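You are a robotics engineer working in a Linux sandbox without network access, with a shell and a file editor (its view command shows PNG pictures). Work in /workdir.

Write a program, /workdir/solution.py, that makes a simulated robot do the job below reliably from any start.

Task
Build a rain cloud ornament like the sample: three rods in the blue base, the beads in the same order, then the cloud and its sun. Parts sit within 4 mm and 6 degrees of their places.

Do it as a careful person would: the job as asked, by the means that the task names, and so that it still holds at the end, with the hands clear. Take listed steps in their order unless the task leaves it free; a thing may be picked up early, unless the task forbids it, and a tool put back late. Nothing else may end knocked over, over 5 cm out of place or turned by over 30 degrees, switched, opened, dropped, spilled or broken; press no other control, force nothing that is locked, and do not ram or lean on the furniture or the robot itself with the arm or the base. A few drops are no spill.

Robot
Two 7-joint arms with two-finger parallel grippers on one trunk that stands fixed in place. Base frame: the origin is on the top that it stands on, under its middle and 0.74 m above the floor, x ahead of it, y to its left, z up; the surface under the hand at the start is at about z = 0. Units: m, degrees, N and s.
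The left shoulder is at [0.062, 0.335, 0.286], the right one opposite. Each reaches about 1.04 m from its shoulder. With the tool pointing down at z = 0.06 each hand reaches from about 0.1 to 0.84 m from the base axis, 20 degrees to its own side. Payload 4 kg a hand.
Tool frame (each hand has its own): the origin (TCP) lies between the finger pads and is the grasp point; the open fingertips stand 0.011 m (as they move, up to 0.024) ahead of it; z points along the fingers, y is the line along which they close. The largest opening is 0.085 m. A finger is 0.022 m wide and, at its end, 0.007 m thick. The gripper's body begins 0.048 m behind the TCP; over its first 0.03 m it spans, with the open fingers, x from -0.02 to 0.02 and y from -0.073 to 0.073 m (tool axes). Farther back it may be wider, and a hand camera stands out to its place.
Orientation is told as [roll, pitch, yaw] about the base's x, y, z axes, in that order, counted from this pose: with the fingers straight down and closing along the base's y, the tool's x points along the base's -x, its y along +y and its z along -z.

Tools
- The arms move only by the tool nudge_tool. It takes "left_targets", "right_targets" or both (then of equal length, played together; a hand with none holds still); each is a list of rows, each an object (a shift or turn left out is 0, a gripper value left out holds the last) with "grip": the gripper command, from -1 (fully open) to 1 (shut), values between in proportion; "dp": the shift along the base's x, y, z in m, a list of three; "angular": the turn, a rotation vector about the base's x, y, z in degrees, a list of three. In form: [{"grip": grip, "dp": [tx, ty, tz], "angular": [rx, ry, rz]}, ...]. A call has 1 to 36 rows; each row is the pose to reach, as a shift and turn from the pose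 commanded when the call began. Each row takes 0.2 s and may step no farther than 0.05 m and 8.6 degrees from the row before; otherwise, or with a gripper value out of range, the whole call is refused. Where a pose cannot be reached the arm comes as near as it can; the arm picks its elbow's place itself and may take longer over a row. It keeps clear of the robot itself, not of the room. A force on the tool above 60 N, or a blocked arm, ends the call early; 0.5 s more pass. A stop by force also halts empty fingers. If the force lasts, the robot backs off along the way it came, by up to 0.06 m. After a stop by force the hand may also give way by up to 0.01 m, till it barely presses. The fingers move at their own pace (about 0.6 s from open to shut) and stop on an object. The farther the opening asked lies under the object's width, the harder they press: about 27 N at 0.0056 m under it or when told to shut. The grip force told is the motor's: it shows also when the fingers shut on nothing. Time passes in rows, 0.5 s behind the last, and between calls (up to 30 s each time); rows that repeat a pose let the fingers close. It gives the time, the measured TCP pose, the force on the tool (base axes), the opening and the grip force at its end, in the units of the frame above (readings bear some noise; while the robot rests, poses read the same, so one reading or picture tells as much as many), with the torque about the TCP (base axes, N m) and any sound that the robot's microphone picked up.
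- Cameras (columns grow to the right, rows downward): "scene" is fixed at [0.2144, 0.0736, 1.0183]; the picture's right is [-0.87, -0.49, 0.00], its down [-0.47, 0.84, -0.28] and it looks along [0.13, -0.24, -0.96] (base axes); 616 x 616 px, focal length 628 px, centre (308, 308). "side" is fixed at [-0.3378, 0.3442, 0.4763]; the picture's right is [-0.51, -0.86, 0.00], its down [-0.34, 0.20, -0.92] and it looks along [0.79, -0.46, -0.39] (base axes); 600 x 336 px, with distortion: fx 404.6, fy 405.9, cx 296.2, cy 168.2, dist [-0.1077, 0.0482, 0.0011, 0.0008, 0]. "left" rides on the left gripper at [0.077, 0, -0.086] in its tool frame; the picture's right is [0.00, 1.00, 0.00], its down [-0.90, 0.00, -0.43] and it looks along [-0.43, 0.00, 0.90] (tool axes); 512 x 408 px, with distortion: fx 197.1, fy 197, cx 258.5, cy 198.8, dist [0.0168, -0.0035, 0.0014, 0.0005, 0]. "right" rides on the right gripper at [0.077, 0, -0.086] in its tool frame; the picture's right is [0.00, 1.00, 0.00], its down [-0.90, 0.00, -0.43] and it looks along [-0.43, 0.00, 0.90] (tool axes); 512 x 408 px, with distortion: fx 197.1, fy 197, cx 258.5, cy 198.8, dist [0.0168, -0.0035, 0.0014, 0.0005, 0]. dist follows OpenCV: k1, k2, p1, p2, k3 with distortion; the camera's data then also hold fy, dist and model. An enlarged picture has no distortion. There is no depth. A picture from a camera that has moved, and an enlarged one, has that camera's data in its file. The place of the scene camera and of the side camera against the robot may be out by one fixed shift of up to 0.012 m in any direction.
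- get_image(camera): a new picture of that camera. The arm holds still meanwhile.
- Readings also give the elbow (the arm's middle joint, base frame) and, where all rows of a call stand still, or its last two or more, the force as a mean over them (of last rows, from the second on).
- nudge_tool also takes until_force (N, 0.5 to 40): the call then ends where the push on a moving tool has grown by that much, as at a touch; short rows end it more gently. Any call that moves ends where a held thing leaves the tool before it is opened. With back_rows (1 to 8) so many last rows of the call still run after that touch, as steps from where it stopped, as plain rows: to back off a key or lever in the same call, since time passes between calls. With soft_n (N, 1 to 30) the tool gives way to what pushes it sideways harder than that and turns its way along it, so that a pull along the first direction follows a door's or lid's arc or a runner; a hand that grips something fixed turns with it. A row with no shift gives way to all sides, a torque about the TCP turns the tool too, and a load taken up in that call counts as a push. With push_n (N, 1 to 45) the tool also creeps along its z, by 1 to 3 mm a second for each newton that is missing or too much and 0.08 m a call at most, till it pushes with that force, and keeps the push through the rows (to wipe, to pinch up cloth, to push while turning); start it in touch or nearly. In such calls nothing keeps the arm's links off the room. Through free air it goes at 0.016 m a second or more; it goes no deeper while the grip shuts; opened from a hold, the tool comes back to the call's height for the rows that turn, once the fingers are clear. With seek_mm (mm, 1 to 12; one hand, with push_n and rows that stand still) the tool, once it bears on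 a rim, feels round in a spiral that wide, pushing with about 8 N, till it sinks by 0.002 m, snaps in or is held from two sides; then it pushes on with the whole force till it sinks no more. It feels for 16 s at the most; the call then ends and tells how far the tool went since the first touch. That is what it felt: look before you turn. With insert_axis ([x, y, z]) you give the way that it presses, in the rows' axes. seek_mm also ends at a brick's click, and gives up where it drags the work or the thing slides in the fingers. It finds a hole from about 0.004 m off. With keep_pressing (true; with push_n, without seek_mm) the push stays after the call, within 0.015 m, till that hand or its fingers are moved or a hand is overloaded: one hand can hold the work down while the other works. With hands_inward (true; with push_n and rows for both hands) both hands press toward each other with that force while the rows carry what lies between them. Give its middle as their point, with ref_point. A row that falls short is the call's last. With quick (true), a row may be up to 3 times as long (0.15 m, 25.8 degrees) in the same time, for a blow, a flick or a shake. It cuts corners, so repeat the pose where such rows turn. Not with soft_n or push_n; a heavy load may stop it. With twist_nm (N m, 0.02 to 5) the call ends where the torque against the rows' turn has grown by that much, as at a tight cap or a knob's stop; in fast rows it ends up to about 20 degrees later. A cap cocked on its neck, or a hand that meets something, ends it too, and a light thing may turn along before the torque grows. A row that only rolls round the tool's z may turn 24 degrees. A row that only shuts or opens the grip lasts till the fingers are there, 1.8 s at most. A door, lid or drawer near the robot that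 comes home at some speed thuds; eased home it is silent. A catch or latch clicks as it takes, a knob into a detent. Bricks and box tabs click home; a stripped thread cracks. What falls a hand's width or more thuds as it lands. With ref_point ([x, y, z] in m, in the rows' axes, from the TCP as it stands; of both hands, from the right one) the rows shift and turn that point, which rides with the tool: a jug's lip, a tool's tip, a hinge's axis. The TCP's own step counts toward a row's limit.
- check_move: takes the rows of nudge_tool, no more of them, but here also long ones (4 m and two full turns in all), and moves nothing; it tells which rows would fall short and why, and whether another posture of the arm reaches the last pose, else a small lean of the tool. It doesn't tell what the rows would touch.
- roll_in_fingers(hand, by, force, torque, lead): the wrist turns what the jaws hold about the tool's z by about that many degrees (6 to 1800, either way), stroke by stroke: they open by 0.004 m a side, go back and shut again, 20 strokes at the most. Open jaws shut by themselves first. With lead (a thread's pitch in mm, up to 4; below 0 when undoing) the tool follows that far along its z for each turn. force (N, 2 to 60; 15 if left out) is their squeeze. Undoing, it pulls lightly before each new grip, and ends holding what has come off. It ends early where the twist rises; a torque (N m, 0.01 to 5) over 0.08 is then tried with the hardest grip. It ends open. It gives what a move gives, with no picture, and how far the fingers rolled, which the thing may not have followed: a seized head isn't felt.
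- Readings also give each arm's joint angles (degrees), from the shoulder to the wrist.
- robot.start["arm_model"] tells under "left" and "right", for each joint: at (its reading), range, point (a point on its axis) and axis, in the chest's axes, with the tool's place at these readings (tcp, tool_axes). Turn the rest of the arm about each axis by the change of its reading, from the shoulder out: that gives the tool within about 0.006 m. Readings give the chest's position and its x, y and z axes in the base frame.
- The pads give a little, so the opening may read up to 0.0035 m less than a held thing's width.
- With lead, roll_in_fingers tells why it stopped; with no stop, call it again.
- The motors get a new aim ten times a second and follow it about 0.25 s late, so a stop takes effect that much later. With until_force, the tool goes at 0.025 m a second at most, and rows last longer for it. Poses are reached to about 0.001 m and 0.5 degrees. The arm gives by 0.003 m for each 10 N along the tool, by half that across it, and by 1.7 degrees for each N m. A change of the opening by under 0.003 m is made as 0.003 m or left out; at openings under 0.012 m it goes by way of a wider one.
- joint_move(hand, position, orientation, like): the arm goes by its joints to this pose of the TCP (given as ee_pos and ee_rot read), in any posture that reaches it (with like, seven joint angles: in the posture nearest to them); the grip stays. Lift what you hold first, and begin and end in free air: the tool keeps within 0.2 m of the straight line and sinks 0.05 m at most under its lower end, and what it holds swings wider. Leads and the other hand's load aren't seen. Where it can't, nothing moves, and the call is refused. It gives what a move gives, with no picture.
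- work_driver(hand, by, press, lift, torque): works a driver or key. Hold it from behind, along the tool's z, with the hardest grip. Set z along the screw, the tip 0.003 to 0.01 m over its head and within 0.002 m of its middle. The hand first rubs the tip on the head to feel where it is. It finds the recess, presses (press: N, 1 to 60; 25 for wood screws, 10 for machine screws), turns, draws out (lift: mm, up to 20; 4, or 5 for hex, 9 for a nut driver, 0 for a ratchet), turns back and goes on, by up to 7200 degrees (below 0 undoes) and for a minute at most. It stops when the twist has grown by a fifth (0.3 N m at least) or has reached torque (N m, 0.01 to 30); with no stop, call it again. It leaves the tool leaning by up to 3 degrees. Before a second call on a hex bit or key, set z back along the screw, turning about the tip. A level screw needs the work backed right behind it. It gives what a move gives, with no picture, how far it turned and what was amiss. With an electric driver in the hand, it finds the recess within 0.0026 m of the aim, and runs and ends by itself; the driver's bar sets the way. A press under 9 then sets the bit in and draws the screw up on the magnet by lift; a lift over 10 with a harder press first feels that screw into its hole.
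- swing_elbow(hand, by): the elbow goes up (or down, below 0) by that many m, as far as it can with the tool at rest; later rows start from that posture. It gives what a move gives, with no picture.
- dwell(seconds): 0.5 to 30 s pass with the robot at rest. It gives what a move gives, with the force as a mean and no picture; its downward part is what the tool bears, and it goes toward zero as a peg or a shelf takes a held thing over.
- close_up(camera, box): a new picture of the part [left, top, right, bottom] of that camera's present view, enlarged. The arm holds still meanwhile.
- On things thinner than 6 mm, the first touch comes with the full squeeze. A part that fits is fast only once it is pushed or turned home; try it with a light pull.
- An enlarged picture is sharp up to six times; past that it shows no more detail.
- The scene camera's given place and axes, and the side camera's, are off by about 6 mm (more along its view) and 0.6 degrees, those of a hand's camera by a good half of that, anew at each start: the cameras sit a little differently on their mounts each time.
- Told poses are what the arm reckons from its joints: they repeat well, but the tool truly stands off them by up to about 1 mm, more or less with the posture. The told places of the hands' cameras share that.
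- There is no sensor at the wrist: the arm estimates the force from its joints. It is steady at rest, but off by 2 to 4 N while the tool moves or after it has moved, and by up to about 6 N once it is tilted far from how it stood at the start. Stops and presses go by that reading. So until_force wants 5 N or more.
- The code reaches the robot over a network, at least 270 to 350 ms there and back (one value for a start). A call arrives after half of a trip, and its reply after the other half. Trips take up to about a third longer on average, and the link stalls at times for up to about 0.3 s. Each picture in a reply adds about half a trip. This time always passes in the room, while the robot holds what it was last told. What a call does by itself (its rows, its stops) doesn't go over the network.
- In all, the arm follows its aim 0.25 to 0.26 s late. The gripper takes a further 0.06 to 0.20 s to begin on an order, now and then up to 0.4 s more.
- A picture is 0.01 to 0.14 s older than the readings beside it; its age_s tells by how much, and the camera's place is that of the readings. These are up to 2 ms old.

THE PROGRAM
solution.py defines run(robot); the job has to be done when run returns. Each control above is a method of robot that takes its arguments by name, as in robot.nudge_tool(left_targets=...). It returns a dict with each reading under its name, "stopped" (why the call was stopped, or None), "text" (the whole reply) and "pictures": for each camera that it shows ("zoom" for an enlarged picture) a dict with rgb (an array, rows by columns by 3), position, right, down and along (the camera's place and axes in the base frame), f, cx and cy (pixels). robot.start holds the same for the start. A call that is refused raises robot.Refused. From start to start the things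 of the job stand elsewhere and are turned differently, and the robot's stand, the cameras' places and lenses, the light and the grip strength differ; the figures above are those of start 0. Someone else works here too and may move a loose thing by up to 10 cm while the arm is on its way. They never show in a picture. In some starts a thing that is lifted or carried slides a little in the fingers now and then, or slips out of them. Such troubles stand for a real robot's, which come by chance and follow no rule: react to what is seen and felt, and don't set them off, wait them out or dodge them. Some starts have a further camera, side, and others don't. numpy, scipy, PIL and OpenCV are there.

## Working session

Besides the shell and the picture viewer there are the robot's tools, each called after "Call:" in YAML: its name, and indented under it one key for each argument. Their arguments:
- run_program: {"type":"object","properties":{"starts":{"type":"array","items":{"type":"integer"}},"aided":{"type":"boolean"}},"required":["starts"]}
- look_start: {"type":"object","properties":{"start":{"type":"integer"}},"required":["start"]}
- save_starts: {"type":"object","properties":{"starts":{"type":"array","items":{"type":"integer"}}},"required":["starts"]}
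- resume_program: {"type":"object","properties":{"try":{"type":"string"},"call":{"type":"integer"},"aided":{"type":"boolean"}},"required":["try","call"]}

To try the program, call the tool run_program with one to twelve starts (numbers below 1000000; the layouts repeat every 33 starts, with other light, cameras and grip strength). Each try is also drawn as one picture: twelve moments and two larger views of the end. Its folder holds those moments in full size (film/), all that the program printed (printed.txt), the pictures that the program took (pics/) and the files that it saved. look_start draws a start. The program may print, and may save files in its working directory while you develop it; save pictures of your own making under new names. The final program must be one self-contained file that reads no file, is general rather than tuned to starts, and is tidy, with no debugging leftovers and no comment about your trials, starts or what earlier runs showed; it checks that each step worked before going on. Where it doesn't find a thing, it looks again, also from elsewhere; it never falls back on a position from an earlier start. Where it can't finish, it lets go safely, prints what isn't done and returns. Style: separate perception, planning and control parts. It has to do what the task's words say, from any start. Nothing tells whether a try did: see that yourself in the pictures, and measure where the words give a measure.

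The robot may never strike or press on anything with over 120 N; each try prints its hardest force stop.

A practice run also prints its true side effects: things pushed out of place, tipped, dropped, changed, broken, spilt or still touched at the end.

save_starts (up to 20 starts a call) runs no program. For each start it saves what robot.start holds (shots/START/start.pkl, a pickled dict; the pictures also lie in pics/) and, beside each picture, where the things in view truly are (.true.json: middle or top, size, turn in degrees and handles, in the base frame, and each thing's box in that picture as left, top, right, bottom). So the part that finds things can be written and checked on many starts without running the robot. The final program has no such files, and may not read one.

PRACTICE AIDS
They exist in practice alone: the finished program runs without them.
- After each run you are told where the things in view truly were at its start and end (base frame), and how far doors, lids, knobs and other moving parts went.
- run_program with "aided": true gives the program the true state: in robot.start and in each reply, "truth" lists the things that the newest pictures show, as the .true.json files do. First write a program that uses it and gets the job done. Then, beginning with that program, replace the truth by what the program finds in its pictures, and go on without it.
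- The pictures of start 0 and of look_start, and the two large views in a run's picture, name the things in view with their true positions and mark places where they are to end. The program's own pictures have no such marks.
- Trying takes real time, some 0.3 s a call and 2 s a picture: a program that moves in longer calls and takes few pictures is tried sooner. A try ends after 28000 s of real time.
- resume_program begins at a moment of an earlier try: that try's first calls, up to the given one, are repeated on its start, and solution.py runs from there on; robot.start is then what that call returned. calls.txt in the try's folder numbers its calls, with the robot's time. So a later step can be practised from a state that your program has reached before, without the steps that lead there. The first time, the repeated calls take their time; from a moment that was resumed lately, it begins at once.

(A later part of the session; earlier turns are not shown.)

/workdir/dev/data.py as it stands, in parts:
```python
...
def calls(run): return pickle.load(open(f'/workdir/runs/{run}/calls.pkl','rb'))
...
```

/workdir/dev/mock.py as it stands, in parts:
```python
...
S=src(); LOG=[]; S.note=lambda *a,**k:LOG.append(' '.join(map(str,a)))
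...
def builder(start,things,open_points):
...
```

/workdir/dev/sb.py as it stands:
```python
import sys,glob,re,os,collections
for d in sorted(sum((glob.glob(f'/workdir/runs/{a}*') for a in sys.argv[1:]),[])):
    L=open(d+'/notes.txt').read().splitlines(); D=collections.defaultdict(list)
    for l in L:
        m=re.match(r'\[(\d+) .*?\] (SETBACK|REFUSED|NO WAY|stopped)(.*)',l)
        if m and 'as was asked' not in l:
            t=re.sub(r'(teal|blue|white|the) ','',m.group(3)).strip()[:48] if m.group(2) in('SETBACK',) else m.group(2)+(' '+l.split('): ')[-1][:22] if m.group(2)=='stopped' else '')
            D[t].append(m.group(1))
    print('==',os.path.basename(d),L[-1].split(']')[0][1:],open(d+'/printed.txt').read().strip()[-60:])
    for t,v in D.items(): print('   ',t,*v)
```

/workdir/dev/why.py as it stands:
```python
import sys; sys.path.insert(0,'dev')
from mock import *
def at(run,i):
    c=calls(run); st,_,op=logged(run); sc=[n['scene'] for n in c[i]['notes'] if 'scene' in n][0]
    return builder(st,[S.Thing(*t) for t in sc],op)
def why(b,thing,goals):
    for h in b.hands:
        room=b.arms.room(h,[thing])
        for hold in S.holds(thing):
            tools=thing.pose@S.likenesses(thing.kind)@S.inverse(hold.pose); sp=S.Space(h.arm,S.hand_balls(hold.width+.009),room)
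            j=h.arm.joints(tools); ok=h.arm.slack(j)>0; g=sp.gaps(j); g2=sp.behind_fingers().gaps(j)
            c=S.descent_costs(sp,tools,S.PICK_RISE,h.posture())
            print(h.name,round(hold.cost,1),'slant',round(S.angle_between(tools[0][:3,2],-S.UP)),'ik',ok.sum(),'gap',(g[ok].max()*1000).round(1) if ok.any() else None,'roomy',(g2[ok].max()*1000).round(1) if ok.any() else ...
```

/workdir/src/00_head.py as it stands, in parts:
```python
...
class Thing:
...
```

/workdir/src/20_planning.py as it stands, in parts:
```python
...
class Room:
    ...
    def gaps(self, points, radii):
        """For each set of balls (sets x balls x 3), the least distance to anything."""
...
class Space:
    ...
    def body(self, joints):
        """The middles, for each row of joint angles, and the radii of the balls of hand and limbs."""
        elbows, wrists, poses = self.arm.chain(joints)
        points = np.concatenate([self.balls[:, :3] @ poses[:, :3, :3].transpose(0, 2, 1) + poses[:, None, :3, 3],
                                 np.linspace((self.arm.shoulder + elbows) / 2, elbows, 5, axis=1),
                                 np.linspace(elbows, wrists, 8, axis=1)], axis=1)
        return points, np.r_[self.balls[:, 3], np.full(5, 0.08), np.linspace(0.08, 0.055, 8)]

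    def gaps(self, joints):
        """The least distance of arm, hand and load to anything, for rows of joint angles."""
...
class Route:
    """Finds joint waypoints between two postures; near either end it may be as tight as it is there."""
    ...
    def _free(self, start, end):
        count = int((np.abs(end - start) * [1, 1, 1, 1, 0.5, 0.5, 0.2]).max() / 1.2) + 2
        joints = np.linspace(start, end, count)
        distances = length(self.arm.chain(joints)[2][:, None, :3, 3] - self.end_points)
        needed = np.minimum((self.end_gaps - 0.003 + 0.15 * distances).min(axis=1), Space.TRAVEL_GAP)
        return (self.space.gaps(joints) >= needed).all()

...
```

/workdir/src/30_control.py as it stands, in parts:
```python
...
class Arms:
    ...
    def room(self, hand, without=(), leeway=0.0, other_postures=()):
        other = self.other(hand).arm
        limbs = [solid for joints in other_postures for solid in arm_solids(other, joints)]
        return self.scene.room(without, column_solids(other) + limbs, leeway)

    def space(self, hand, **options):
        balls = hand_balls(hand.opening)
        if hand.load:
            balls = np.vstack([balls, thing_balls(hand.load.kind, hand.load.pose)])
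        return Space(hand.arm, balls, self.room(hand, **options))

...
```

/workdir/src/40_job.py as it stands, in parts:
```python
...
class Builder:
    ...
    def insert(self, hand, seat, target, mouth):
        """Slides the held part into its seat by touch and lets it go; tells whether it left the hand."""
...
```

Call:
run_program:
  starts: [122,123,124,125,126,127,128,129,130,131,132]

```text
start 122: the program ran to its end; ended at 598 s after 365 calls; force stops 0; side effects: none; picture: runs/025_start122/film.png
truly, at the start (base frame, m): ornament base middle [0.256, -0.176, 0.015], turned 78.0 degrees; raindrop bead middle [0.283, 0.237, 0.014], turned 38.0 degrees; raindrop bead middle [0.482, 0.143, 0.014], turned 141.0 degrees; raindrop bead middle [0.458, 0.01, 0.014], turned 145.0 degrees; raindrop bead middle [0.389, -0.173, 0.014], turned -107.0 degrees; raindrop bead middle [0.229, 0.212, 0.014], turned 89.0 degrees; raindrop bead middle [0.419, -0.124, 0.014], turned 37.0 degrees; raindrop bead middle [0.413, 0.205, 0.014], turned -160.0 degrees; raindrop bead middle [0.34, 0.192, 0.014], turned -169.0 degrees; raindrop bead middle [0.335, -0.038, 0.014], turned -93.0 degrees; brass rod middle [0.398, -0.321, 0.076], turned -90.0 degrees; brass rod middle [0.398, -0.366, 0.076], turned -90.0 degrees; brass rod middle [0.398, -0.411, 0.076], turned -90.0 degrees; plywood cloud middle [0.205, -0.472, 0.029], turned -35.0 degrees; plywood sun middle [0.353, -0.431, 0.039], turned -90.0 degrees; sample ornament middle [0.528, -0.414, 0.121], turned -107.0 degrees
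truly, at the end (base frame, m): ornament base middle [0.256, -0.176, 0.015], turned 78.0 degrees; raindrop bead middle [0.247, -0.217, 0.044], turned -61.0 degrees; raindrop bead middle [0.247, -0.218, 0.071], turned 84.0 degrees; raindrop bead middle [0.256, -0.176, 0.044], turned 138.0 degrees; raindrop bead middle [0.248, -0.217, 0.098], turned -155.0 degrees; raindrop bead middle [0.265, -0.135, 0.098], turned 81.0 degrees; raindrop bead middle [0.256, -0.177, 0.098], turned 24.0 degrees; raindrop bead middle [0.265, -0.135, 0.044], turned 167.0 degrees; raindrop bead middle [0.265, -0.136, 0.071], turned 160.0 degrees; raindrop bead middle [0.256, -0.176, 0.071], turned -94.0 degrees; brass rod middle [0.256, -0.176, 0.072], turned -103.0 degrees; brass rod middle [0.247, -0.217, 0.072], turned -132.0 degrees; brass rod middle [0.265, -0.135, 0.072], turned -87.0 degrees; plywood cloud middle [0.257, -0.175, 0.151], turned 77.0 degrees; plywood sun middle [0.267, -0.135, 0.172], turned 77.0 degrees; rod holder middle [0.348, -0.376, 0.02], turned -90.0 degrees
The ornament is built.

start 123: the program ran to its end; ended at 622 s after 386 calls; force stops 0; side effects: none; picture: runs/025_start123/film.png
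truly, at the start (base frame, m): ornament base middle [0.361, -0.087, 0.015], turned 39.0 degrees; raindrop bead middle [0.259, 0.075, 0.014], turned 142.0 degrees; raindrop bead middle [0.129, 0.116, 0.014], turned -31.0 degrees; raindrop bead middle [0.19, 0.177, 0.014], turned -30.0 degrees; raindrop bead middle [0.252, -0.223, 0.014], turned -97.0 degrees; raindrop bead middle [0.339, -0.242, 0.014], turned -9.0 degrees; raindrop bead middle [0.236, -0.016, 0.026], turned -176.0 degrees; raindrop bead middle [0.432, -0.124, 0.014], turned 130.0 degrees; raindrop bead middle [0.411, -0.238, 0.014], turned 147.0 degrees; raindrop bead middle [0.34, -0.329, 0.014], turned 131.0 degrees; brass rod middle [0.509, -0.25, 0.076], turned -49.0 degrees; brass rod middle [0.538, -0.284, 0.076], turned -49.0 degrees; brass rod middle [0.568, -0.318, 0.076], turned -49.0 degrees; plywood cloud middle [0.612, -0.402, 0.029], turned -133.0 degrees; plywood sun middle [0.547, -0.362, 0.039], turned -49.0 degrees; sample ornament middle [0.661, -0.043, 0.121], turned -19.0 degrees
truly, at the end (base frame, m): ornament base middle [0.361, -0.087, 0.015], turned 39.0 degrees; raindrop bead middle [0.361, -0.087, 0.071], turned 113.0 degrees; raindrop bead middle [0.362, -0.087, 0.098], turned -74.0 degrees; raindrop bead middle [0.361, -0.086, 0.044], turned -65.0 degrees; raindrop bead middle [0.394, -0.061, 0.071], turned -133.0 degrees; raindrop bead middle [0.394, -0.06, 0.098], turned 37.0 degrees; raindrop bead middle [0.329, -0.114, 0.071], turned -178.0 degrees; raindrop bead middle [0.393, -0.061, 0.044], turned 152.0 degrees; raindrop bead middle [0.329, -0.113, 0.098], turned 176.0 degrees; raindrop bead middle [0.329, -0.113, 0.044], turned 164.0 degrees; brass rod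 middle [0.361, -0.087, 0.072], turned -7.0 degrees; brass rod middle [0.329, -0.114, 0.072], turned -6.0 degrees; brass rod middle [0.394, -0.06, 0.072], turned -6.0 degrees; plywood cloud middle [0.363, -0.086, 0.151], turned 39.0 degrees; plywood sun middle [0.395, -0.061, 0.172], turned 39.0 degrees; bead board middle [0.174, -0.032, 0.01], turned -39.0 degrees
The ornament is built.

start 124: the program ran to its end; ended at 604 s after 368 calls; force stops 0; side effects: none; picture: runs/025_start124/film.png
truly, at the start (base frame, m): ornament base middle [0.334, -0.117, 0.015], turned -61.0 degrees; raindrop bead middle [0.398, 0.259, 0.014], turned -103.0 degrees; raindrop bead middle [0.427, 0.188, 0.014], turned 114.0 degrees; raindrop bead middle [0.42, 0.006, 0.014], turned -179.0 degrees; raindrop bead middle [0.225, 0.28, 0.014], turned 113.0 degrees; raindrop bead middle [0.188, -0.087, 0.014], turned 161.0 degrees; raindrop bead middle [0.2, -0.155, 0.014], turned 33.0 degrees; raindrop bead middle [0.384, 0.179, 0.014], turned -90.0 degrees; raindrop bead middle [0.236, -0.103, 0.014], turned -172.0 degrees; raindrop bead middle [0.199, 0.219, 0.014], turned -27.0 degrees; brass rod middle [0.287, -0.324, 0.076], turned -105.0 degrees; brass rod middle [0.275, -0.368, 0.076], turned -105.0 degrees; brass rod middle [0.263, -0.411, 0.076], turned -105.0 degrees; plywood cloud middle [0.395, -0.325, 0.029], turned -48.0 degrees; plywood sun middle [0.214, -0.419, 0.039], turned -105.0 degrees; sample ornament middle [0.618, -0.185, 0.121], turned -84.0 degrees
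truly, at the end (base frame, m): ornament base middle [0.334, -0.117, 0.015], turned -61.0 degrees; raindrop bead middle [0.314, -0.08, 0.044], turned -144.0 degrees; raindrop bead middle [0.314, -0.081, 0.071], turned 62.0 degrees; raindrop bead middle [0.334, -0.118, 0.044], turned 158.0 degrees; raindrop bead middle [0.355, -0.154, 0.071], turned 120.0 degrees; raindrop bead middle [0.334, -0.117, 0.071], turned -168.0 degrees; raindrop bead middle [0.334, -0.118, 0.098], turned 51.0 degrees; raindrop bead middle [0.354, -0.154, 0.044], turned -125.0 degrees; raindrop bead middle [0.313, -0.08, 0.098], turned -146.0 degrees; raindrop bead middle [0.355, -0.154, 0.098], turned -29.0 degrees; brass rod middle [0.334, -0.117, 0.072], turned -76.0 degrees; brass rod middle [0.314, -0.08, 0.072], turned -91.0 degrees; brass rod middle [0.355, -0.154, 0.072], turned -121.0 degrees; plywood cloud middle [0.334, -0.118, 0.151], turned -61.0 degrees; plywood sun middle [0.354, -0.155, 0.172], turned -60.0 degrees; bead board middle [0.267, 0.136, 0.01], turned -83.0 degrees
The ornament is built.

start 125: the program ran to its end; ended at 665 s after 394 calls; force stops 0; side effects: none; picture: runs/025_start125/film.png
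truly, at the start (base frame, m): ornament base middle [0.385, -0.209, 0.015], turned -169.0 degrees; raindrop bead middle [0.34, 0.214, 0.014], turned -130.0 degrees; raindrop bead middle [0.205, 0.166, 0.014], turned 172.0 degrees; raindrop bead middle [0.25, -0.07, 0.026], turned 65.0 degrees; raindrop bead middle [0.426, 0.012, 0.014], turned -89.0 degrees; raindrop bead middle [0.214, -0.118, 0.014], turned -5.0 degrees; raindrop bead middle [0.158, 0.017, 0.026], turned -129.0 degrees; raindrop bead middle [0.355, -0.087, 0.014], turned -91.0 degrees; raindrop bead middle [0.403, -0.065, 0.014], turned -99.0 degrees; raindrop bead middle [0.427, 0.224, 0.014], turned -163.0 degrees; brass rod middle [0.244, -0.229, 0.076], turned -85.0 degrees; brass rod middle [0.248, -0.274, 0.076], turned -85.0 degrees; brass rod middle [0.252, -0.318, 0.076], turned -85.0 degrees; plywood cloud middle [0.46, -0.441, 0.029], turned 84.0 degrees; plywood sun middle [0.209, -0.342, 0.039], turned -85.0 degrees; bead board middle [0.221, -0.029, 0.01], turned -91.0 degrees
truly, at the end (base frame, m): ornament base middle [0.385, -0.209, 0.015], turned -169.0 degrees; raindrop bead middle [0.426, -0.201, 0.044], turned 157.0 degrees; raindrop bead middle [0.344, -0.217, 0.044], turned 45.0 degrees; raindrop bead middle [0.343, -0.217, 0.071], turned 73.0 degrees; raindrop bead middle [0.427, -0.201, 0.098], turned -108.0 degrees; raindrop bead middle [0.344, -0.217, 0.098], turned 66.0 degrees; raindrop bead middle [0.385, -0.209, 0.098], turned -90.0 degrees; raindrop bead middle [0.426, -0.201, 0.071], turned -116.0 degrees; raindrop bead middle [0.385, -0.209, 0.044], turned -94.0 degrees; raindrop bead middle [0.385, -0.209, 0.071], turned 171.0 degrees; brass rod middle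 [0.385, -0.209, 0.072], turned -79.0 degrees; brass rod middle [0.426, -0.201, 0.072], turned -49.0 degrees; brass rod middle [0.344, -0.217, 0.072], turned -49.0 degrees; plywood cloud middle [0.384, -0.21, 0.151], turned -169.0 degrees; plywood sun middle [0.345, -0.218, 0.172], turned 12.0 degrees; bead board middle [0.221, -0.029, 0.01], turned -91.0 degrees
The ornament is built.

start 126: the program ran to its end; ended at 588 s after 375 calls; force stops 0; side effects: none; picture: runs/025_start126/film.png
truly, at the start (base frame, m): ornament base middle [0.368, -0.119, 0.015], turned -123.0 degrees; raindrop bead middle [0.439, 0.204, 0.014], turned -21.0 degrees; raindrop bead middle [0.283, 0.179, 0.014], turned 30.0 degrees; raindrop bead middle [0.23, -0.104, 0.014], turned 106.0 degrees; raindrop bead middle [0.343, 0.212, 0.014], turned -142.0 degrees; raindrop bead middle [0.398, 0.155, 0.026], turned -54.0 degrees; raindrop bead middle [0.264, -0.156, 0.014], turned -29.0 degrees; raindrop bead middle [0.45, 0.066, 0.014], turned -61.0 degrees; raindrop bead middle [0.469, 0.004, 0.014], turned -47.0 degrees; raindrop bead middle [0.222, 0.16, 0.014], turned 29.0 degrees; brass rod middle [0.408, -0.354, 0.076], turned -90.0 degrees; brass rod middle [0.408, -0.399, 0.076], turned -90.0 degrees; brass rod middle [0.408, -0.444, 0.076], turned -90.0 degrees; plywood cloud middle [0.2, -0.298, 0.029], turned -137.0 degrees; plywood sun middle [0.363, -0.463, 0.039], turned -90.0 degrees; rod holder middle [0.358, -0.408, 0.02], turned -90.0 degrees
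truly, at the end (base frame, m): ornament base middle [0.368, -0.119, 0.015], turned -123.0 degrees; raindrop bead middle [0.345, -0.154, 0.098], turned -102.0 degrees; raindrop bead middle [0.391, -0.084, 0.071], turned -17.0 degrees; raindrop bead middle [0.346, -0.154, 0.071], turned 92.0 degrees; raindrop bead middle [0.391, -0.084, 0.098], turned -161.0 degrees; raindrop bead middle [0.368, -0.119, 0.071], turned -76.0 degrees; raindrop bead middle [0.346, -0.155, 0.044], turned -79.0 degrees; raindrop bead middle [0.368, -0.119, 0.098], turned -86.0 degrees; raindrop bead middle [0.368, -0.119, 0.044], turned -68.0 degrees; raindrop bead middle [0.391, -0.084, 0.044], turned 38.0 degrees; brass rod middle [0.368, -0.119, 0.072], turned -94.0 degrees; brass rod middle [0.391, -0.084, 0.072], turned -3.0 degrees; brass rod middle [0.345, -0.155, 0.072], turned -48.0 degrees; plywood cloud middle [0.368, -0.12, 0.151], turned -123.0 degrees; plywood sun middle [0.346, -0.154, 0.172], turned 57.0 degrees; sample ornament middle [0.56, -0.182, 0.121], turned -116.0 degrees
The ornament is built.

start 127: the program ran to its end; ended at 630 s after 384 calls; force stops 0; side effects: none; picture: runs/025_start127/film.png
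truly, at the start (base frame, m): ornament base middle [0.295, -0.19, 0.015], turned -90.0 degrees; raindrop bead middle [0.265, -0.024, 0.014], turned -7.0 degrees; raindrop bead middle [0.399, -0.182, 0.014], turned -134.0 degrees; raindrop bead middle [0.208, 0.174, 0.014], turned 26.0 degrees; raindrop bead middle [0.221, -0.136, 0.014], turned -47.0 degrees; raindrop bead middle [0.23, -0.197, 0.014], turned 84.0 degrees; raindrop bead middle [0.385, -0.027, 0.014], turned -161.0 degrees; raindrop bead middle [0.399, 0.133, 0.014], turned 121.0 degrees; raindrop bead middle [0.27, -0.083, 0.014], turned -123.0 degrees; raindrop bead middle [0.067, 0.108, 0.011], turned 87.0 degrees; brass rod middle [0.322, -0.44, 0.076], turned -118.0 degrees; brass rod middle [0.301, -0.48, 0.076], turned -118.0 degrees; brass rod middle [0.279, -0.52, 0.076], turned -118.0 degrees; plywood cloud middle [0.138, -0.15, 0.029], turned -85.0 degrees; plywood sun middle [0.23, -0.516, 0.039], turned -118.0 degrees; sample ornament middle [0.528, -0.298, 0.121], turned -112.0 degrees
truly, at the end (base frame, m): ornament base middle [0.295, -0.19, 0.015], turned -90.0 degrees; raindrop bead middle [0.295, -0.19, 0.071], turned -23.0 degrees; raindrop bead middle [0.296, -0.148, 0.071], turned -144.0 degrees; raindrop bead middle [0.295, -0.19, 0.044], turned 36.0 degrees; raindrop bead middle [0.295, -0.233, 0.071], turned 11.0 degrees; raindrop bead middle [0.295, -0.148, 0.044], turned 147.0 degrees; raindrop bead middle [0.296, -0.19, 0.098], turned -174.0 degrees; raindrop bead middle [0.295, -0.232, 0.044], turned 86.0 degrees; raindrop bead middle [0.295, -0.148, 0.098], turned -111.0 degrees; raindrop bead middle [0.295, -0.232, 0.098], turned -40.0 degrees; brass rod middle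 [0.295, -0.19, 0.072], turned -89.0 degrees; brass rod middle [0.295, -0.148, 0.072], turned 0.0 degrees; brass rod middle [0.295, -0.232, 0.072], turned -31.0 degrees; plywood cloud middle [0.295, -0.191, 0.151], turned -90.0 degrees; plywood sun middle [0.296, -0.232, 0.172], turned 90.0 degrees; bead board middle [0.181, 0.044, 0.01], turned -74.0 degrees
The ornament is built.

start 128: the program ran to its end; ended at 795 s after 446 calls; force stops 0; side effects: none; picture: runs/025_start128/film.png
truly, at the start (base frame, m): ornament base middle [0.321, -0.078, 0.015], turned 79.0 degrees; raindrop bead middle [0.062, 0.083, 0.026], turned 40.0 degrees; raindrop bead middle [0.172, -0.046, 0.014], turned 150.0 degrees; raindrop bead middle [0.077, 0.221, 0.014], turned -62.0 degrees; raindrop bead middle [0.041, 0.168, 0.014], turned -64.0 degrees; raindrop bead middle [0.262, 0.04, 0.014], turned -73.0 degrees; raindrop bead middle [0.202, 0.034, 0.014], turned 114.0 degrees; raindrop bead middle [0.146, 0.102, 0.026], turned -148.0 degrees; raindrop bead middle [-0.025, 0.086, 0.014], turned 152.0 degrees; raindrop bead middle [0.219, 0.172, 0.014], turned 13.0 degrees; brass rod middle [0.47, -0.158, 0.076], turned -40.0 degrees; brass rod middle [0.504, -0.187, 0.076], turned -40.0 degrees; brass rod middle [0.538, -0.216, 0.076], turned -40.0 degrees; plywood cloud middle [0.201, -0.24, 0.029], turned -98.0 degrees; plywood sun middle [0.525, -0.263, 0.039], turned -40.0 degrees; sample ornament middle [0.488, 0.019, 0.121], turned -44.0 degrees
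truly, at the end (base frame, m): ornament base middle [0.321, -0.078, 0.015], turned 79.0 degrees; raindrop bead middle [0.33, -0.037, 0.098], turned 82.0 degrees; raindrop bead middle [0.329, -0.037, 0.044], turned -164.0 degrees; raindrop bead middle [0.329, -0.037, 0.071], turned -123.0 degrees; raindrop bead middle [0.321, -0.078, 0.044], turned -148.0 degrees; raindrop bead middle [0.313, -0.119, 0.044], turned -84.0 degrees; raindrop bead middle [0.321, -0.078, 0.098], turned 78.0 degrees; raindrop bead middle [0.313, -0.119, 0.071], turned 146.0 degrees; raindrop bead middle [0.313, -0.12, 0.098], turned 58.0 degrees; raindrop bead middle [0.322, -0.078, 0.071], turned -26.0 degrees; brass rod middle [0.321, -0.078, 0.072], turned -41.0 degrees; brass rod middle [0.313, -0.119, 0.072], turned -72.0 degrees; brass rod middle [0.33, -0.037, 0.072], turned 17.0 degrees; plywood cloud middle [0.322, -0.077, 0.151], turned 79.0 degrees; plywood sun middle [0.33, -0.037, 0.172], turned 78.0 degrees; sample ornament middle [0.488, 0.019, 0.121], turned -44.0 degrees
The ornament is built.

start 129: the program ran to its end; ended at 718 s after 406 calls; force stops 0; side effects: none; picture: runs/025_start129/film.png
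truly, at the start (base frame, m): ornament base middle [0.292, -0.141, 0.015], turned -76.0 degrees; raindrop bead middle [0.378, -0.067, 0.014], turned -12.0 degrees; raindrop bead middle [0.355, 0.221, 0.01], turned -29.0 degrees; raindrop bead middle [0.382, 0.224, 0.014], turned -71.0 degrees; raindrop bead middle [0.435, -0.121, 0.014], turned 51.0 degrees; raindrop bead middle [0.39, -0.022, 0.014], turned -177.0 degrees; raindrop bead middle [0.315, 0.216, 0.014], turned -16.0 degrees; raindrop bead middle [0.473, -0.032, 0.014], turned 89.0 degrees; raindrop bead middle [0.47, 0.146, 0.014], turned -128.0 degrees; raindrop bead middle [0.457, 0.061, 0.014], turned 20.0 degrees; brass rod middle [0.248, -0.331, 0.076], turned -73.0 degrees; brass rod middle [0.261, -0.374, 0.076], turned -73.0 degrees; brass rod middle [0.274, -0.417, 0.076], turned -73.0 degrees; plywood cloud middle [0.497, -0.176, 0.029], turned 73.0 degrees; plywood sun middle [0.237, -0.449, 0.039], turned -73.0 degrees; sample ornament middle [0.634, -0.38, 0.121], turned -71.0 degrees
truly, at the end (base frame, m): ornament base middle [0.292, -0.141, 0.015], turned -76.0 degrees; raindrop bead middle [0.302, -0.183, 0.098], turned 5.0 degrees; raindrop bead middle [0.302, -0.182, 0.044], turned 68.0 degrees; raindrop bead middle [0.303, -0.182, 0.071], turned -51.0 degrees; raindrop bead middle [0.292, -0.141, 0.044], turned 36.0 degrees; raindrop bead middle [0.282, -0.101, 0.044], turned 175.0 degrees; raindrop bead middle [0.282, -0.1, 0.071], turned -51.0 degrees; raindrop bead middle [0.292, -0.142, 0.098], turned 72.0 degrees; raindrop bead middle [0.282, -0.1, 0.098], turned -165.0 degrees; raindrop bead middle [0.292, -0.142, 0.071], turned 12.0 degrees; brass rod middle [0.292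, -0.142, 0.072], turned -59.0 degrees; brass rod middle [0.282, -0.1, 0.072], turned -61.0 degrees; brass rod middle [0.302, -0.182, 0.072], turned -91.0 degrees; plywood cloud middle [0.292, -0.142, 0.151], turned -76.0 degrees; plywood sun middle [0.302, -0.182, 0.172], turned -76.0 degrees; rod holder middle [0.216, -0.398, 0.02], turned -73.0 degrees
The ornament is built.

start 130: the program ran to its end; ended at 598 s after 377 calls; force stops 0; side effects: none; picture: runs/025_start130/film.png
truly, at the start (base frame, m): ornament base middle [0.378, -0.131, 0.015], turned -31.0 degrees; raindrop bead middle [0.124, -0.013, 0.026], turned 82.0 degrees; raindrop bead middle [0.264, 0.09, 0.014], turned -120.0 degrees; raindrop bead middle [0.116, 0.117, 0.014], turned -3.0 degrees; raindrop bead middle [0.245, -0.14, 0.014], turned 49.0 degrees; raindrop bead middle [0.253, -0.065, 0.014], turned 95.0 degrees; raindrop bead middle [0.159, 0.148, 0.014], turned -180.0 degrees; raindrop bead middle [0.511, -0.185, 0.014], turned 119.0 degrees; raindrop bead middle [0.312, 0.013, 0.014], turned -122.0 degrees; raindrop bead middle [0.189, 0.07, 0.026], turned -48.0 degrees; brass rod middle [0.501, -0.244, 0.076], turned -44.0 degrees; brass rod middle [0.534, -0.275, 0.076], turned -44.0 degrees; brass rod middle [0.566, -0.307, 0.076], turned -44.0 degrees; plywood cloud middle [0.284, -0.352, 0.029], turned 90.0 degrees; plywood sun middle [0.549, -0.353, 0.039], turned -44.0 degrees; rod holder middle [0.506, -0.318, 0.02], turned -44.0 degrees
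truly, at the end (base frame, m): ornament base middle [0.378, -0.131, 0.015], turned -31.0 degrees; raindrop bead middle [0.414, -0.153, 0.098], turned 69.0 degrees; raindrop bead middle [0.378, -0.131, 0.098], turned -166.0 degrees; raindrop bead middle [0.342, -0.11, 0.098], turned -97.0 degrees; raindrop bead middle [0.413, -0.153, 0.071], turned -28.0 degrees; raindrop bead middle [0.342, -0.11, 0.044], turned 142.0 degrees; raindrop bead middle [0.342, -0.109, 0.071], turned 73.0 degrees; raindrop bead middle [0.413, -0.153, 0.044], turned 143.0 degrees; raindrop bead middle [0.378, -0.131, 0.044], turned -130.0 degrees; raindrop bead middle [0.378, -0.131, 0.071], turned -162.0 degrees; brass rod middle [0.378, -0.131, 0.072], turned 0.0 degrees; brass rod middle [0.342, -0.11, 0.072], turned -31.0 degrees; brass rod middle [0.414, -0.153, 0.072], turned -31.0 degrees; plywood cloud middle [0.379, -0.131, 0.151], turned -31.0 degrees; plywood sun middle [0.414, -0.152, 0.172], turned -31.0 degrees; rod holder middle [0.506, -0.318, 0.02], turned -44.0 degrees
The ornament is built.

start 131: the program ran to its end; ended at 618 s after 310 calls; force stops 0; side effects: none; picture: runs/025_start131/film.png
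truly, at the start (base frame, m): ornament base middle [0.275, 0.004, 0.015], turned -162.0 degrees; raindrop bead middle [0.172, 0.158, 0.014], turned -157.0 degrees; raindrop bead middle [-0.027, 0.273, 0.014], turned 95.0 degrees; raindrop bead middle [0.032, 0.159, 0.026], turned -79.0 degrees; raindrop bead middle [-0.123, 0.147, 0.014], turned 148.0 degrees; raindrop bead middle [-0.074, 0.218, 0.01], turned 158.0 degrees; raindrop bead middle [0.105, 0.052, 0.014], turned 7.0 degrees; raindrop bead middle [-0.1, 0.224, 0.014], turned 39.0 degrees; raindrop bead middle [0.122, -0.028, 0.014], turned -106.0 degrees; raindrop bead middle [0.156, 0.105, 0.014], turned 37.0 degrees; brass rod middle [0.307, -0.139, 0.076], turned -34.0 degrees; brass rod middle [0.344, -0.165, 0.076], turned -34.0 degrees; brass rod middle [0.381, -0.19, 0.076], turned -34.0 degrees; plywood cloud middle [0.467, -0.124, 0.029], turned 7.0 degrees; plywood sun middle [0.372, -0.238, 0.039], turned -34.0 degrees; rod holder middle [0.324, -0.211, 0.02], turned -34.0 degrees
truly, at the end (base frame, m): ornament base middle [0.275, 0.004, 0.015], turned -162.0 degrees; raindrop bead middle [0.275, 0.005, 0.071], turned -154.0 degrees; raindrop bead middle [0.235, -0.009, 0.044], turned -32.0 degrees; raindrop bead middle [0.275, 0.004, 0.044], turned -41.0 degrees; raindrop bead middle [-0.123, 0.147, 0.014], turned 148.0 degrees; raindrop bead middle [-0.074, 0.218, 0.01], turned 158.0 degrees; raindrop bead middle [0.276, 0.004, 0.098], turned -48.0 degrees; raindrop bead middle [0.315, 0.017, 0.071], turned 47.0 degrees; raindrop bead middle [0.315, 0.017, 0.098], turned -124.0 degrees; raindrop bead middle [0.315, 0.017, 0.044], turned 35.0 degrees; brass rod middle [0.234, -0.009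, 0.072], turned -26.0 degrees; brass rod middle [0.315, 0.017, 0.072], turned 3.0 degrees; brass rod middle [0.275, 0.004, 0.072], turned 19.0 degrees; plywood cloud middle [0.467, -0.124, 0.029], turned 7.0 degrees; plywood sun middle [0.372, -0.238, 0.039], turned -34.0 degrees
Not done: teal bead (the left arm did not get through), blue bead, cloud, sun

start 132: the program ran to its end; ended at 652 s after 375 calls; force stops 0; side effects: none; picture: runs/025_start132/film.png
truly, at the start (base frame, m): ornament base middle [0.492, -0.104, 0.015], turned 179.0 degrees; raindrop bead middle [0.311, 0.224, 0.014], turned -46.0 degrees; raindrop bead middle [0.472, 0.114, 0.014], turned -140.0 degrees; raindrop bead middle [0.331, -0.09, 0.014], turned -35.0 degrees; raindrop bead middle [0.334, -0.139, 0.014], turned -23.0 degrees; raindrop bead middle [0.337, -0.034, 0.014], turned -111.0 degrees; raindrop bead middle [0.472, -0.021, 0.014], turned 106.0 degrees; raindrop bead middle [0.245, 0.197, 0.014], turned 158.0 degrees; raindrop bead middle [0.189, -0.23, 0.014], turned 30.0 degrees; raindrop bead middle [0.441, 0.066, 0.014], turned 120.0 degrees; brass rod middle [0.396, -0.335, 0.076], turned -108.0 degrees; brass rod middle [0.382, -0.378, 0.076], turned -108.0 degrees; brass rod middle [0.368, -0.421, 0.076], turned -108.0 degrees; plywood cloud middle [0.343, -0.24, 0.029], turned -5.0 degrees; plywood sun middle [0.319, -0.426, 0.039], turned -108.0 degrees; sample ornament middle [0.537, -0.408, 0.121], turned -82.0 degrees
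truly, at the end (base frame, m): ornament base middle [0.492, -0.104, 0.015], turned 179.0 degrees; raindrop bead middle [0.534, -0.104, 0.044], turned -108.0 degrees; raindrop bead middle [0.493, -0.103, 0.098], turned -155.0 degrees; raindrop bead middle [0.492, -0.104, 0.044], turned -54.0 degrees; raindrop bead middle [0.535, -0.104, 0.098], turned -79.0 degrees; raindrop bead middle [0.451, -0.103, 0.098], turned -63.0 degrees; raindrop bead middle [0.449, -0.103, 0.044], turned 67.0 degrees; raindrop bead middle [0.534, -0.104, 0.071], turned 100.0 degrees; raindrop bead middle [0.45, -0.104, 0.071], turned 62.0 degrees; raindrop bead middle [0.492, -0.103, 0.071], turned 103.0 degrees; brass rod middle [0.492, -0.103, 0.072], turned -45.0 degrees; brass rod middle [0.534, -0.104, 0.072], turned -44.0 degrees; brass rod middle [0.45, -0.103, 0.072], turned -60.0 degrees; plywood cloud middle [0.492, -0.104, 0.151], turned 179.0 degrees; plywood sun middle [0.451, -0.103, 0.172], turned 0.0 degrees; bead board middle [0.276, 0.047, 0.01], turned -82.0 degrees
The ornament is built.
```

```bash
cd /workdir && python dev/sb.py 025 | cut -c1-150; grep -E 'PLAN|NO WAY|SETBACK|REFUSED|stopped joint' runs/025_start131/notes.txt | tail -42 | head -16 | cut -c1-190
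```

```text
== 025_start122 363 t=595 cpu=34 The ornament is built.
== 025_start123 384 t=619 cpu=38 The ornament is built.
    fingers did not close on bead 198
== 025_start124 366 t=601 cpu=35 The ornament is built.
    bead is not seen in its place 209
== 025_start125 392 t=660 cpu=37 The ornament is built.
    fingers did not close on bead 180
    REFUSED 375
== 025_start126 373 t=585 cpu=32 The ornament is built.
== 025_start127 382 t=626 cpu=39 The ornament is built.
== 025_start128 444 t=791 cpu=59 The ornament is built.
    fingers did not close on bead 206
    stopped the held thing left th 362
    left arm did not get through 362
== 025_start129 404 t=714 cpu=63 The ornament is built.
    fingers did not close on bead 172
== 025_start130 375 t=594 cpu=35 The ornament is built.
== 025_start131 308 t=610 cpu=151 ad (the left arm did not get through), blue bead, cloud, sun
    stopped the held thing left th 99
    rod did not come along 99
    NO WAY 289 290 291 292 293 294 295 296 297 298 299 300 301 302 303 304 305 306 307 308
    left arm did not get through 290 292 294 296 298 300 302 304 306 308
== 025_start132 373 t=648 cpu=33 The ornament is built.
    stopped the held thing left th 210
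    bead did not come along 210
[239 t=370 cpu=25] PLAN teal bead right 3.2 slant 12 open 0.041 [122.3 -27.8  12.3]
[261 t=404 cpu=26] PLAN white bead right 17.2 slant 25 open 0.029 [-25.3 273.7  12.3]
[286 t=465 cpu=28] PLAN teal bead left 4.3 slant 12 open 0.041 [-122.7  147.2   11.9]
[289 t=474 cpu=34] NO WAY left [ 15.  -8.  -0.  50.  -0. 110.  -0.] [135.1  24.1  -0.  126.9   0.   40.9  -0.2]
[290 t=481 cpu=40] NO WAY left [ 15.  -8.  -0.  50.  -0. 110.  -0.] [135.1  24.1  -0.  126.9   0.   40.9  -0.2]
[290 t=481 cpu=40] SETBACK the left arm did not get through
[290 t=481 cpu=40] PLAN teal bead left 4.3 slant 12 open 0.041 [-122.7  147.2   11.9]
[291 t=488 cpu=46] NO WAY left [ 15.  -8.  -0.  50.  -0. 110.  -0.] [135.1  24.1  -0.  126.9   0.   40.9  -0.2]
[292 t=495 cpu=51] NO WAY left [ 15.  -8.  -0.  50.  -0. 110.  -0.] [135.1  24.1  -0.  126.9   0.   40.9  -0.2]
[292 t=495 cpu=51] SETBACK the left arm did not get through
[292 t=495 cpu=52] PLAN teal bead left 4.3 slant 12 open 0.041 [-122.7  147.2   11.9]
[293 t=502 cpu=58] NO WAY left [ 15.  -8.  -0.  50.  -0. 110.  -0.] [135.1  24.1  -0.  126.9   0.   40.9  -0.2]
[294 t=509 cpu=63] NO WAY left [ 15.  -8.  -0.  50.  -0. 110.  -0.] [135.1  24.1  -0.  126.9   0.   40.9  -0.2]
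[294 t=509 cpu=63] SETBACK the left arm did not get through
[294 t=509 cpu=63] PLAN teal bead left 4.3 slant 12 open 0.041 [-122.7  147.2   11.9]
[295 t=516 cpu=69] NO WAY left [ 15.  -8.  -0.  50.  -0. 110.  -0.] [135.1  24.1  -0.  126.9   0.   40.9  -0.2]
```

View /workdir/runs/025_start131/film.png

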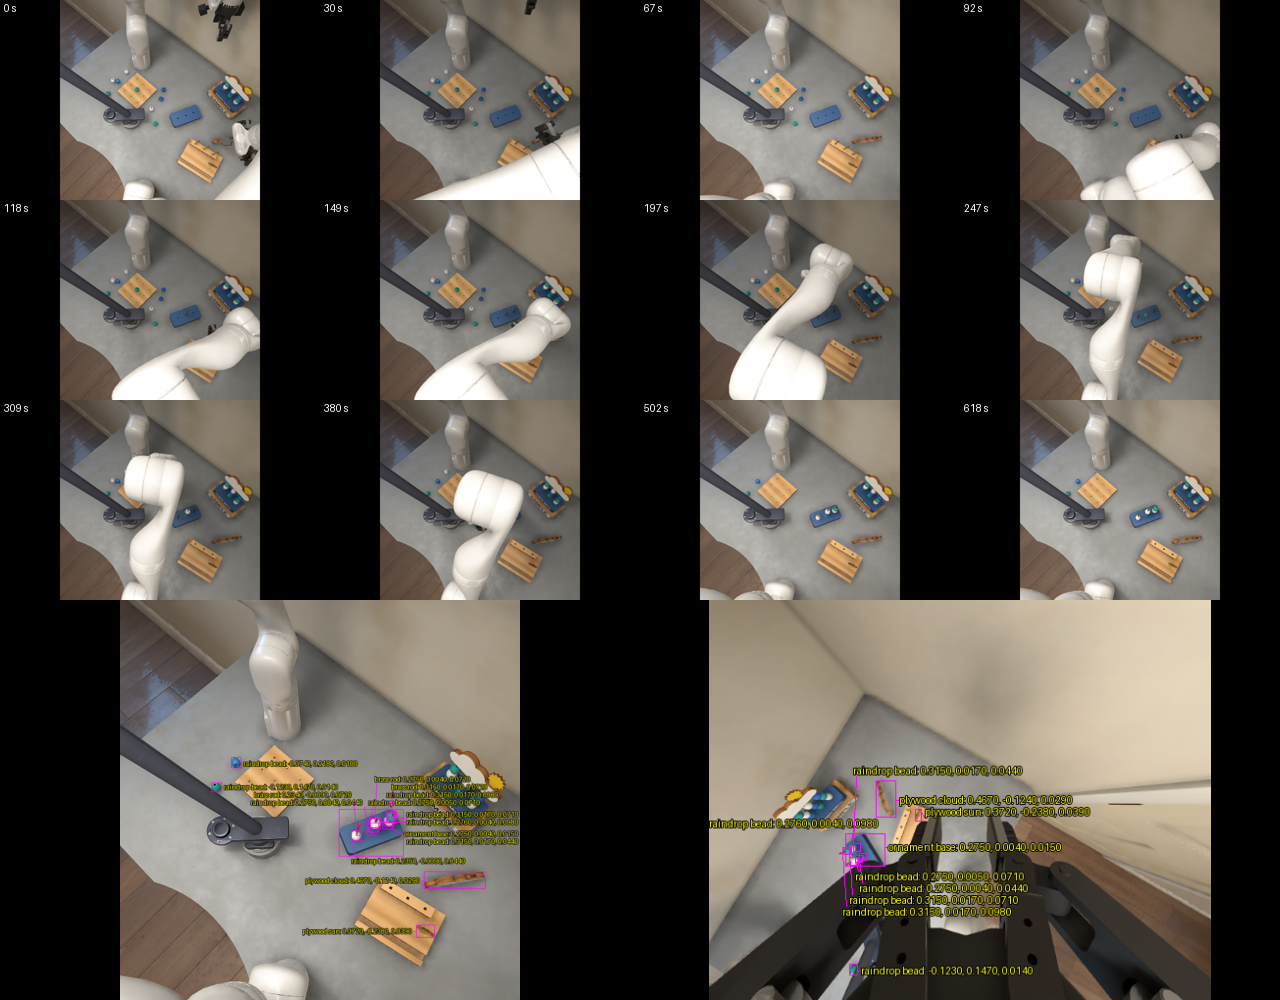

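```bash
cd /workdir && cat > /tmp/r1.py <<'E'
import sys,time; sys.path.insert(0,'dev')
from why import *
run='025_start131'; c=calls(run)
sc=[n['scene'] for n in c[290]['notes'] if 'scene' in n][0]; op=[n['open'] for x in c[:291] for n in x['notes'] if 'open' in n][-1]
b=builder(c[0]['reply'],[S.Thing(*t) for t in sc],op); h=b.hands[0]
for i in range(284,293): print(i,c[i]['name'],c[i]['args'].get('hand'),c[i]['reply'].get('right_joint angles'))
rj=np.array(c[290]['reply']['right_joint angles'])
s=np.array([15,-8,0,50,0,110,0.]); e=np.array([135.1,24.1,0,126.9,0,40.9,-.2])
sp=b.arms.space(h,other_postures=[rj]); print(sp.room.walls); r=S.Route(sp,s,e); print(sp.room.walls,r.end_gaps)
t=[np.r_[j[0],-8,0,132,0,56,j[6]] for j in (s,e)]
def det(a,bb):
    J=np.linspace(a,bb,9); p,rad=sp.body(J); w=sp.room.walls
    print('all ',(sp.gaps(J)*1000).round(),'\n wall',((w[:,2]-p[...,:2]@w[:,:2].T-rad[:,None]).min(axis=(1,2))*1000).round(),r._free(a,bb))
det(s,t[0]);det(t[0],t[1]);det(t[1],e)
E
python /tmp/r1.py
```

```text
284 nudge_tool None [91.0, 33.0, 9.5, 127.4, 48.0, 27.5, 38.5]
285 nudge_tool None [84.0, 16.6, 0.1, 120.2, 34.6, 48.3, 57.7]
286 close_up None None
287 nudge_tool None [84.1, 16.6, 0.1, 120.1, 34.6, 48.6, 57.6]
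288 joint_move right [38.6, 4.1, 4.9, 85.2, 16.6, 79.2, 29.5]
289 joint_move right [-11.5, -8.3, 3.0, 50.2, 0.4, 109.8, 0.0]
290 joint_move right [-11.5, -8.2, 2.6, 50.2, 0.8, 109.9, -0.6]
291 nudge_tool None [-11.5, -8.2, 2.6, 50.2, 0.8, 109.9, -0.6]
292 joint_move right [-11.5, -8.2, 2.6, 50.2, 0.8, 109.9, -0.6]
[[ 0.99 -0.14  0.85]
 [ 0.97  0.26  0.78]
 [ 0.75  0.66  0.55]
 [ 0.6   0.8   0.52]
 [ 0.13  0.99  0.47]
 [-0.2   0.98  0.45]
 [-0.46  0.89  0.41]
 [-0.79  0.61  0.59]
 [-1.    0.01  0.51]
 [-0.97 -0.26  0.5 ]
 [-0.8  -0.6   0.44]
 [-0.56 -0.83  0.53]
 [ 0.09 -1.    0.7 ]
 [ 0.68 -0.73  0.74]
 [ 0.74 -0.68  0.74]
 [ 0.84 -0.55  0.79]]
[[ 0.99 -0.14  0.85]
 [ 0.97  0.26  0.78]
 [ 0.75  0.66  0.55]
 [ 0.6   0.8   0.52]
 [ 0.13  0.99  0.47]
 [-0.2   0.98  0.45]
 [-0.46  0.89  0.41]
 [-0.79  0.61  0.59]
 [-1.    0.01  0.51]
 [-0.97 -0.26  0.5 ]
 [-0.8  -0.6   0.44]
 [-0.56 -0.83  0.53]
 [ 0.09 -1.    0.7 ]
 [ 0.68 -0.73  0.74]
 [ 0.74 -0.68  0.74]
 [ 0.84 -0.55  0.79]] [0.03 0.05]
all  [27. 27. 23. 21. 22. 27. 27. 27. 27.] 
 wall [27. 27. 23. 21. 22. 27. 27. 27. 27.] False
all  [27. 17.  9.  2. -1. -0.  1.  5. 12.] 
 wall [27. 17.  9.  2. -1. -0.  1.  5. 12.] False
all  [12. 36. 57. 66. 64. 61. 59. 56. 54.] 
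 wall [12. 36. 57. 66. 74. 80. 84. 88. 93.] False
```

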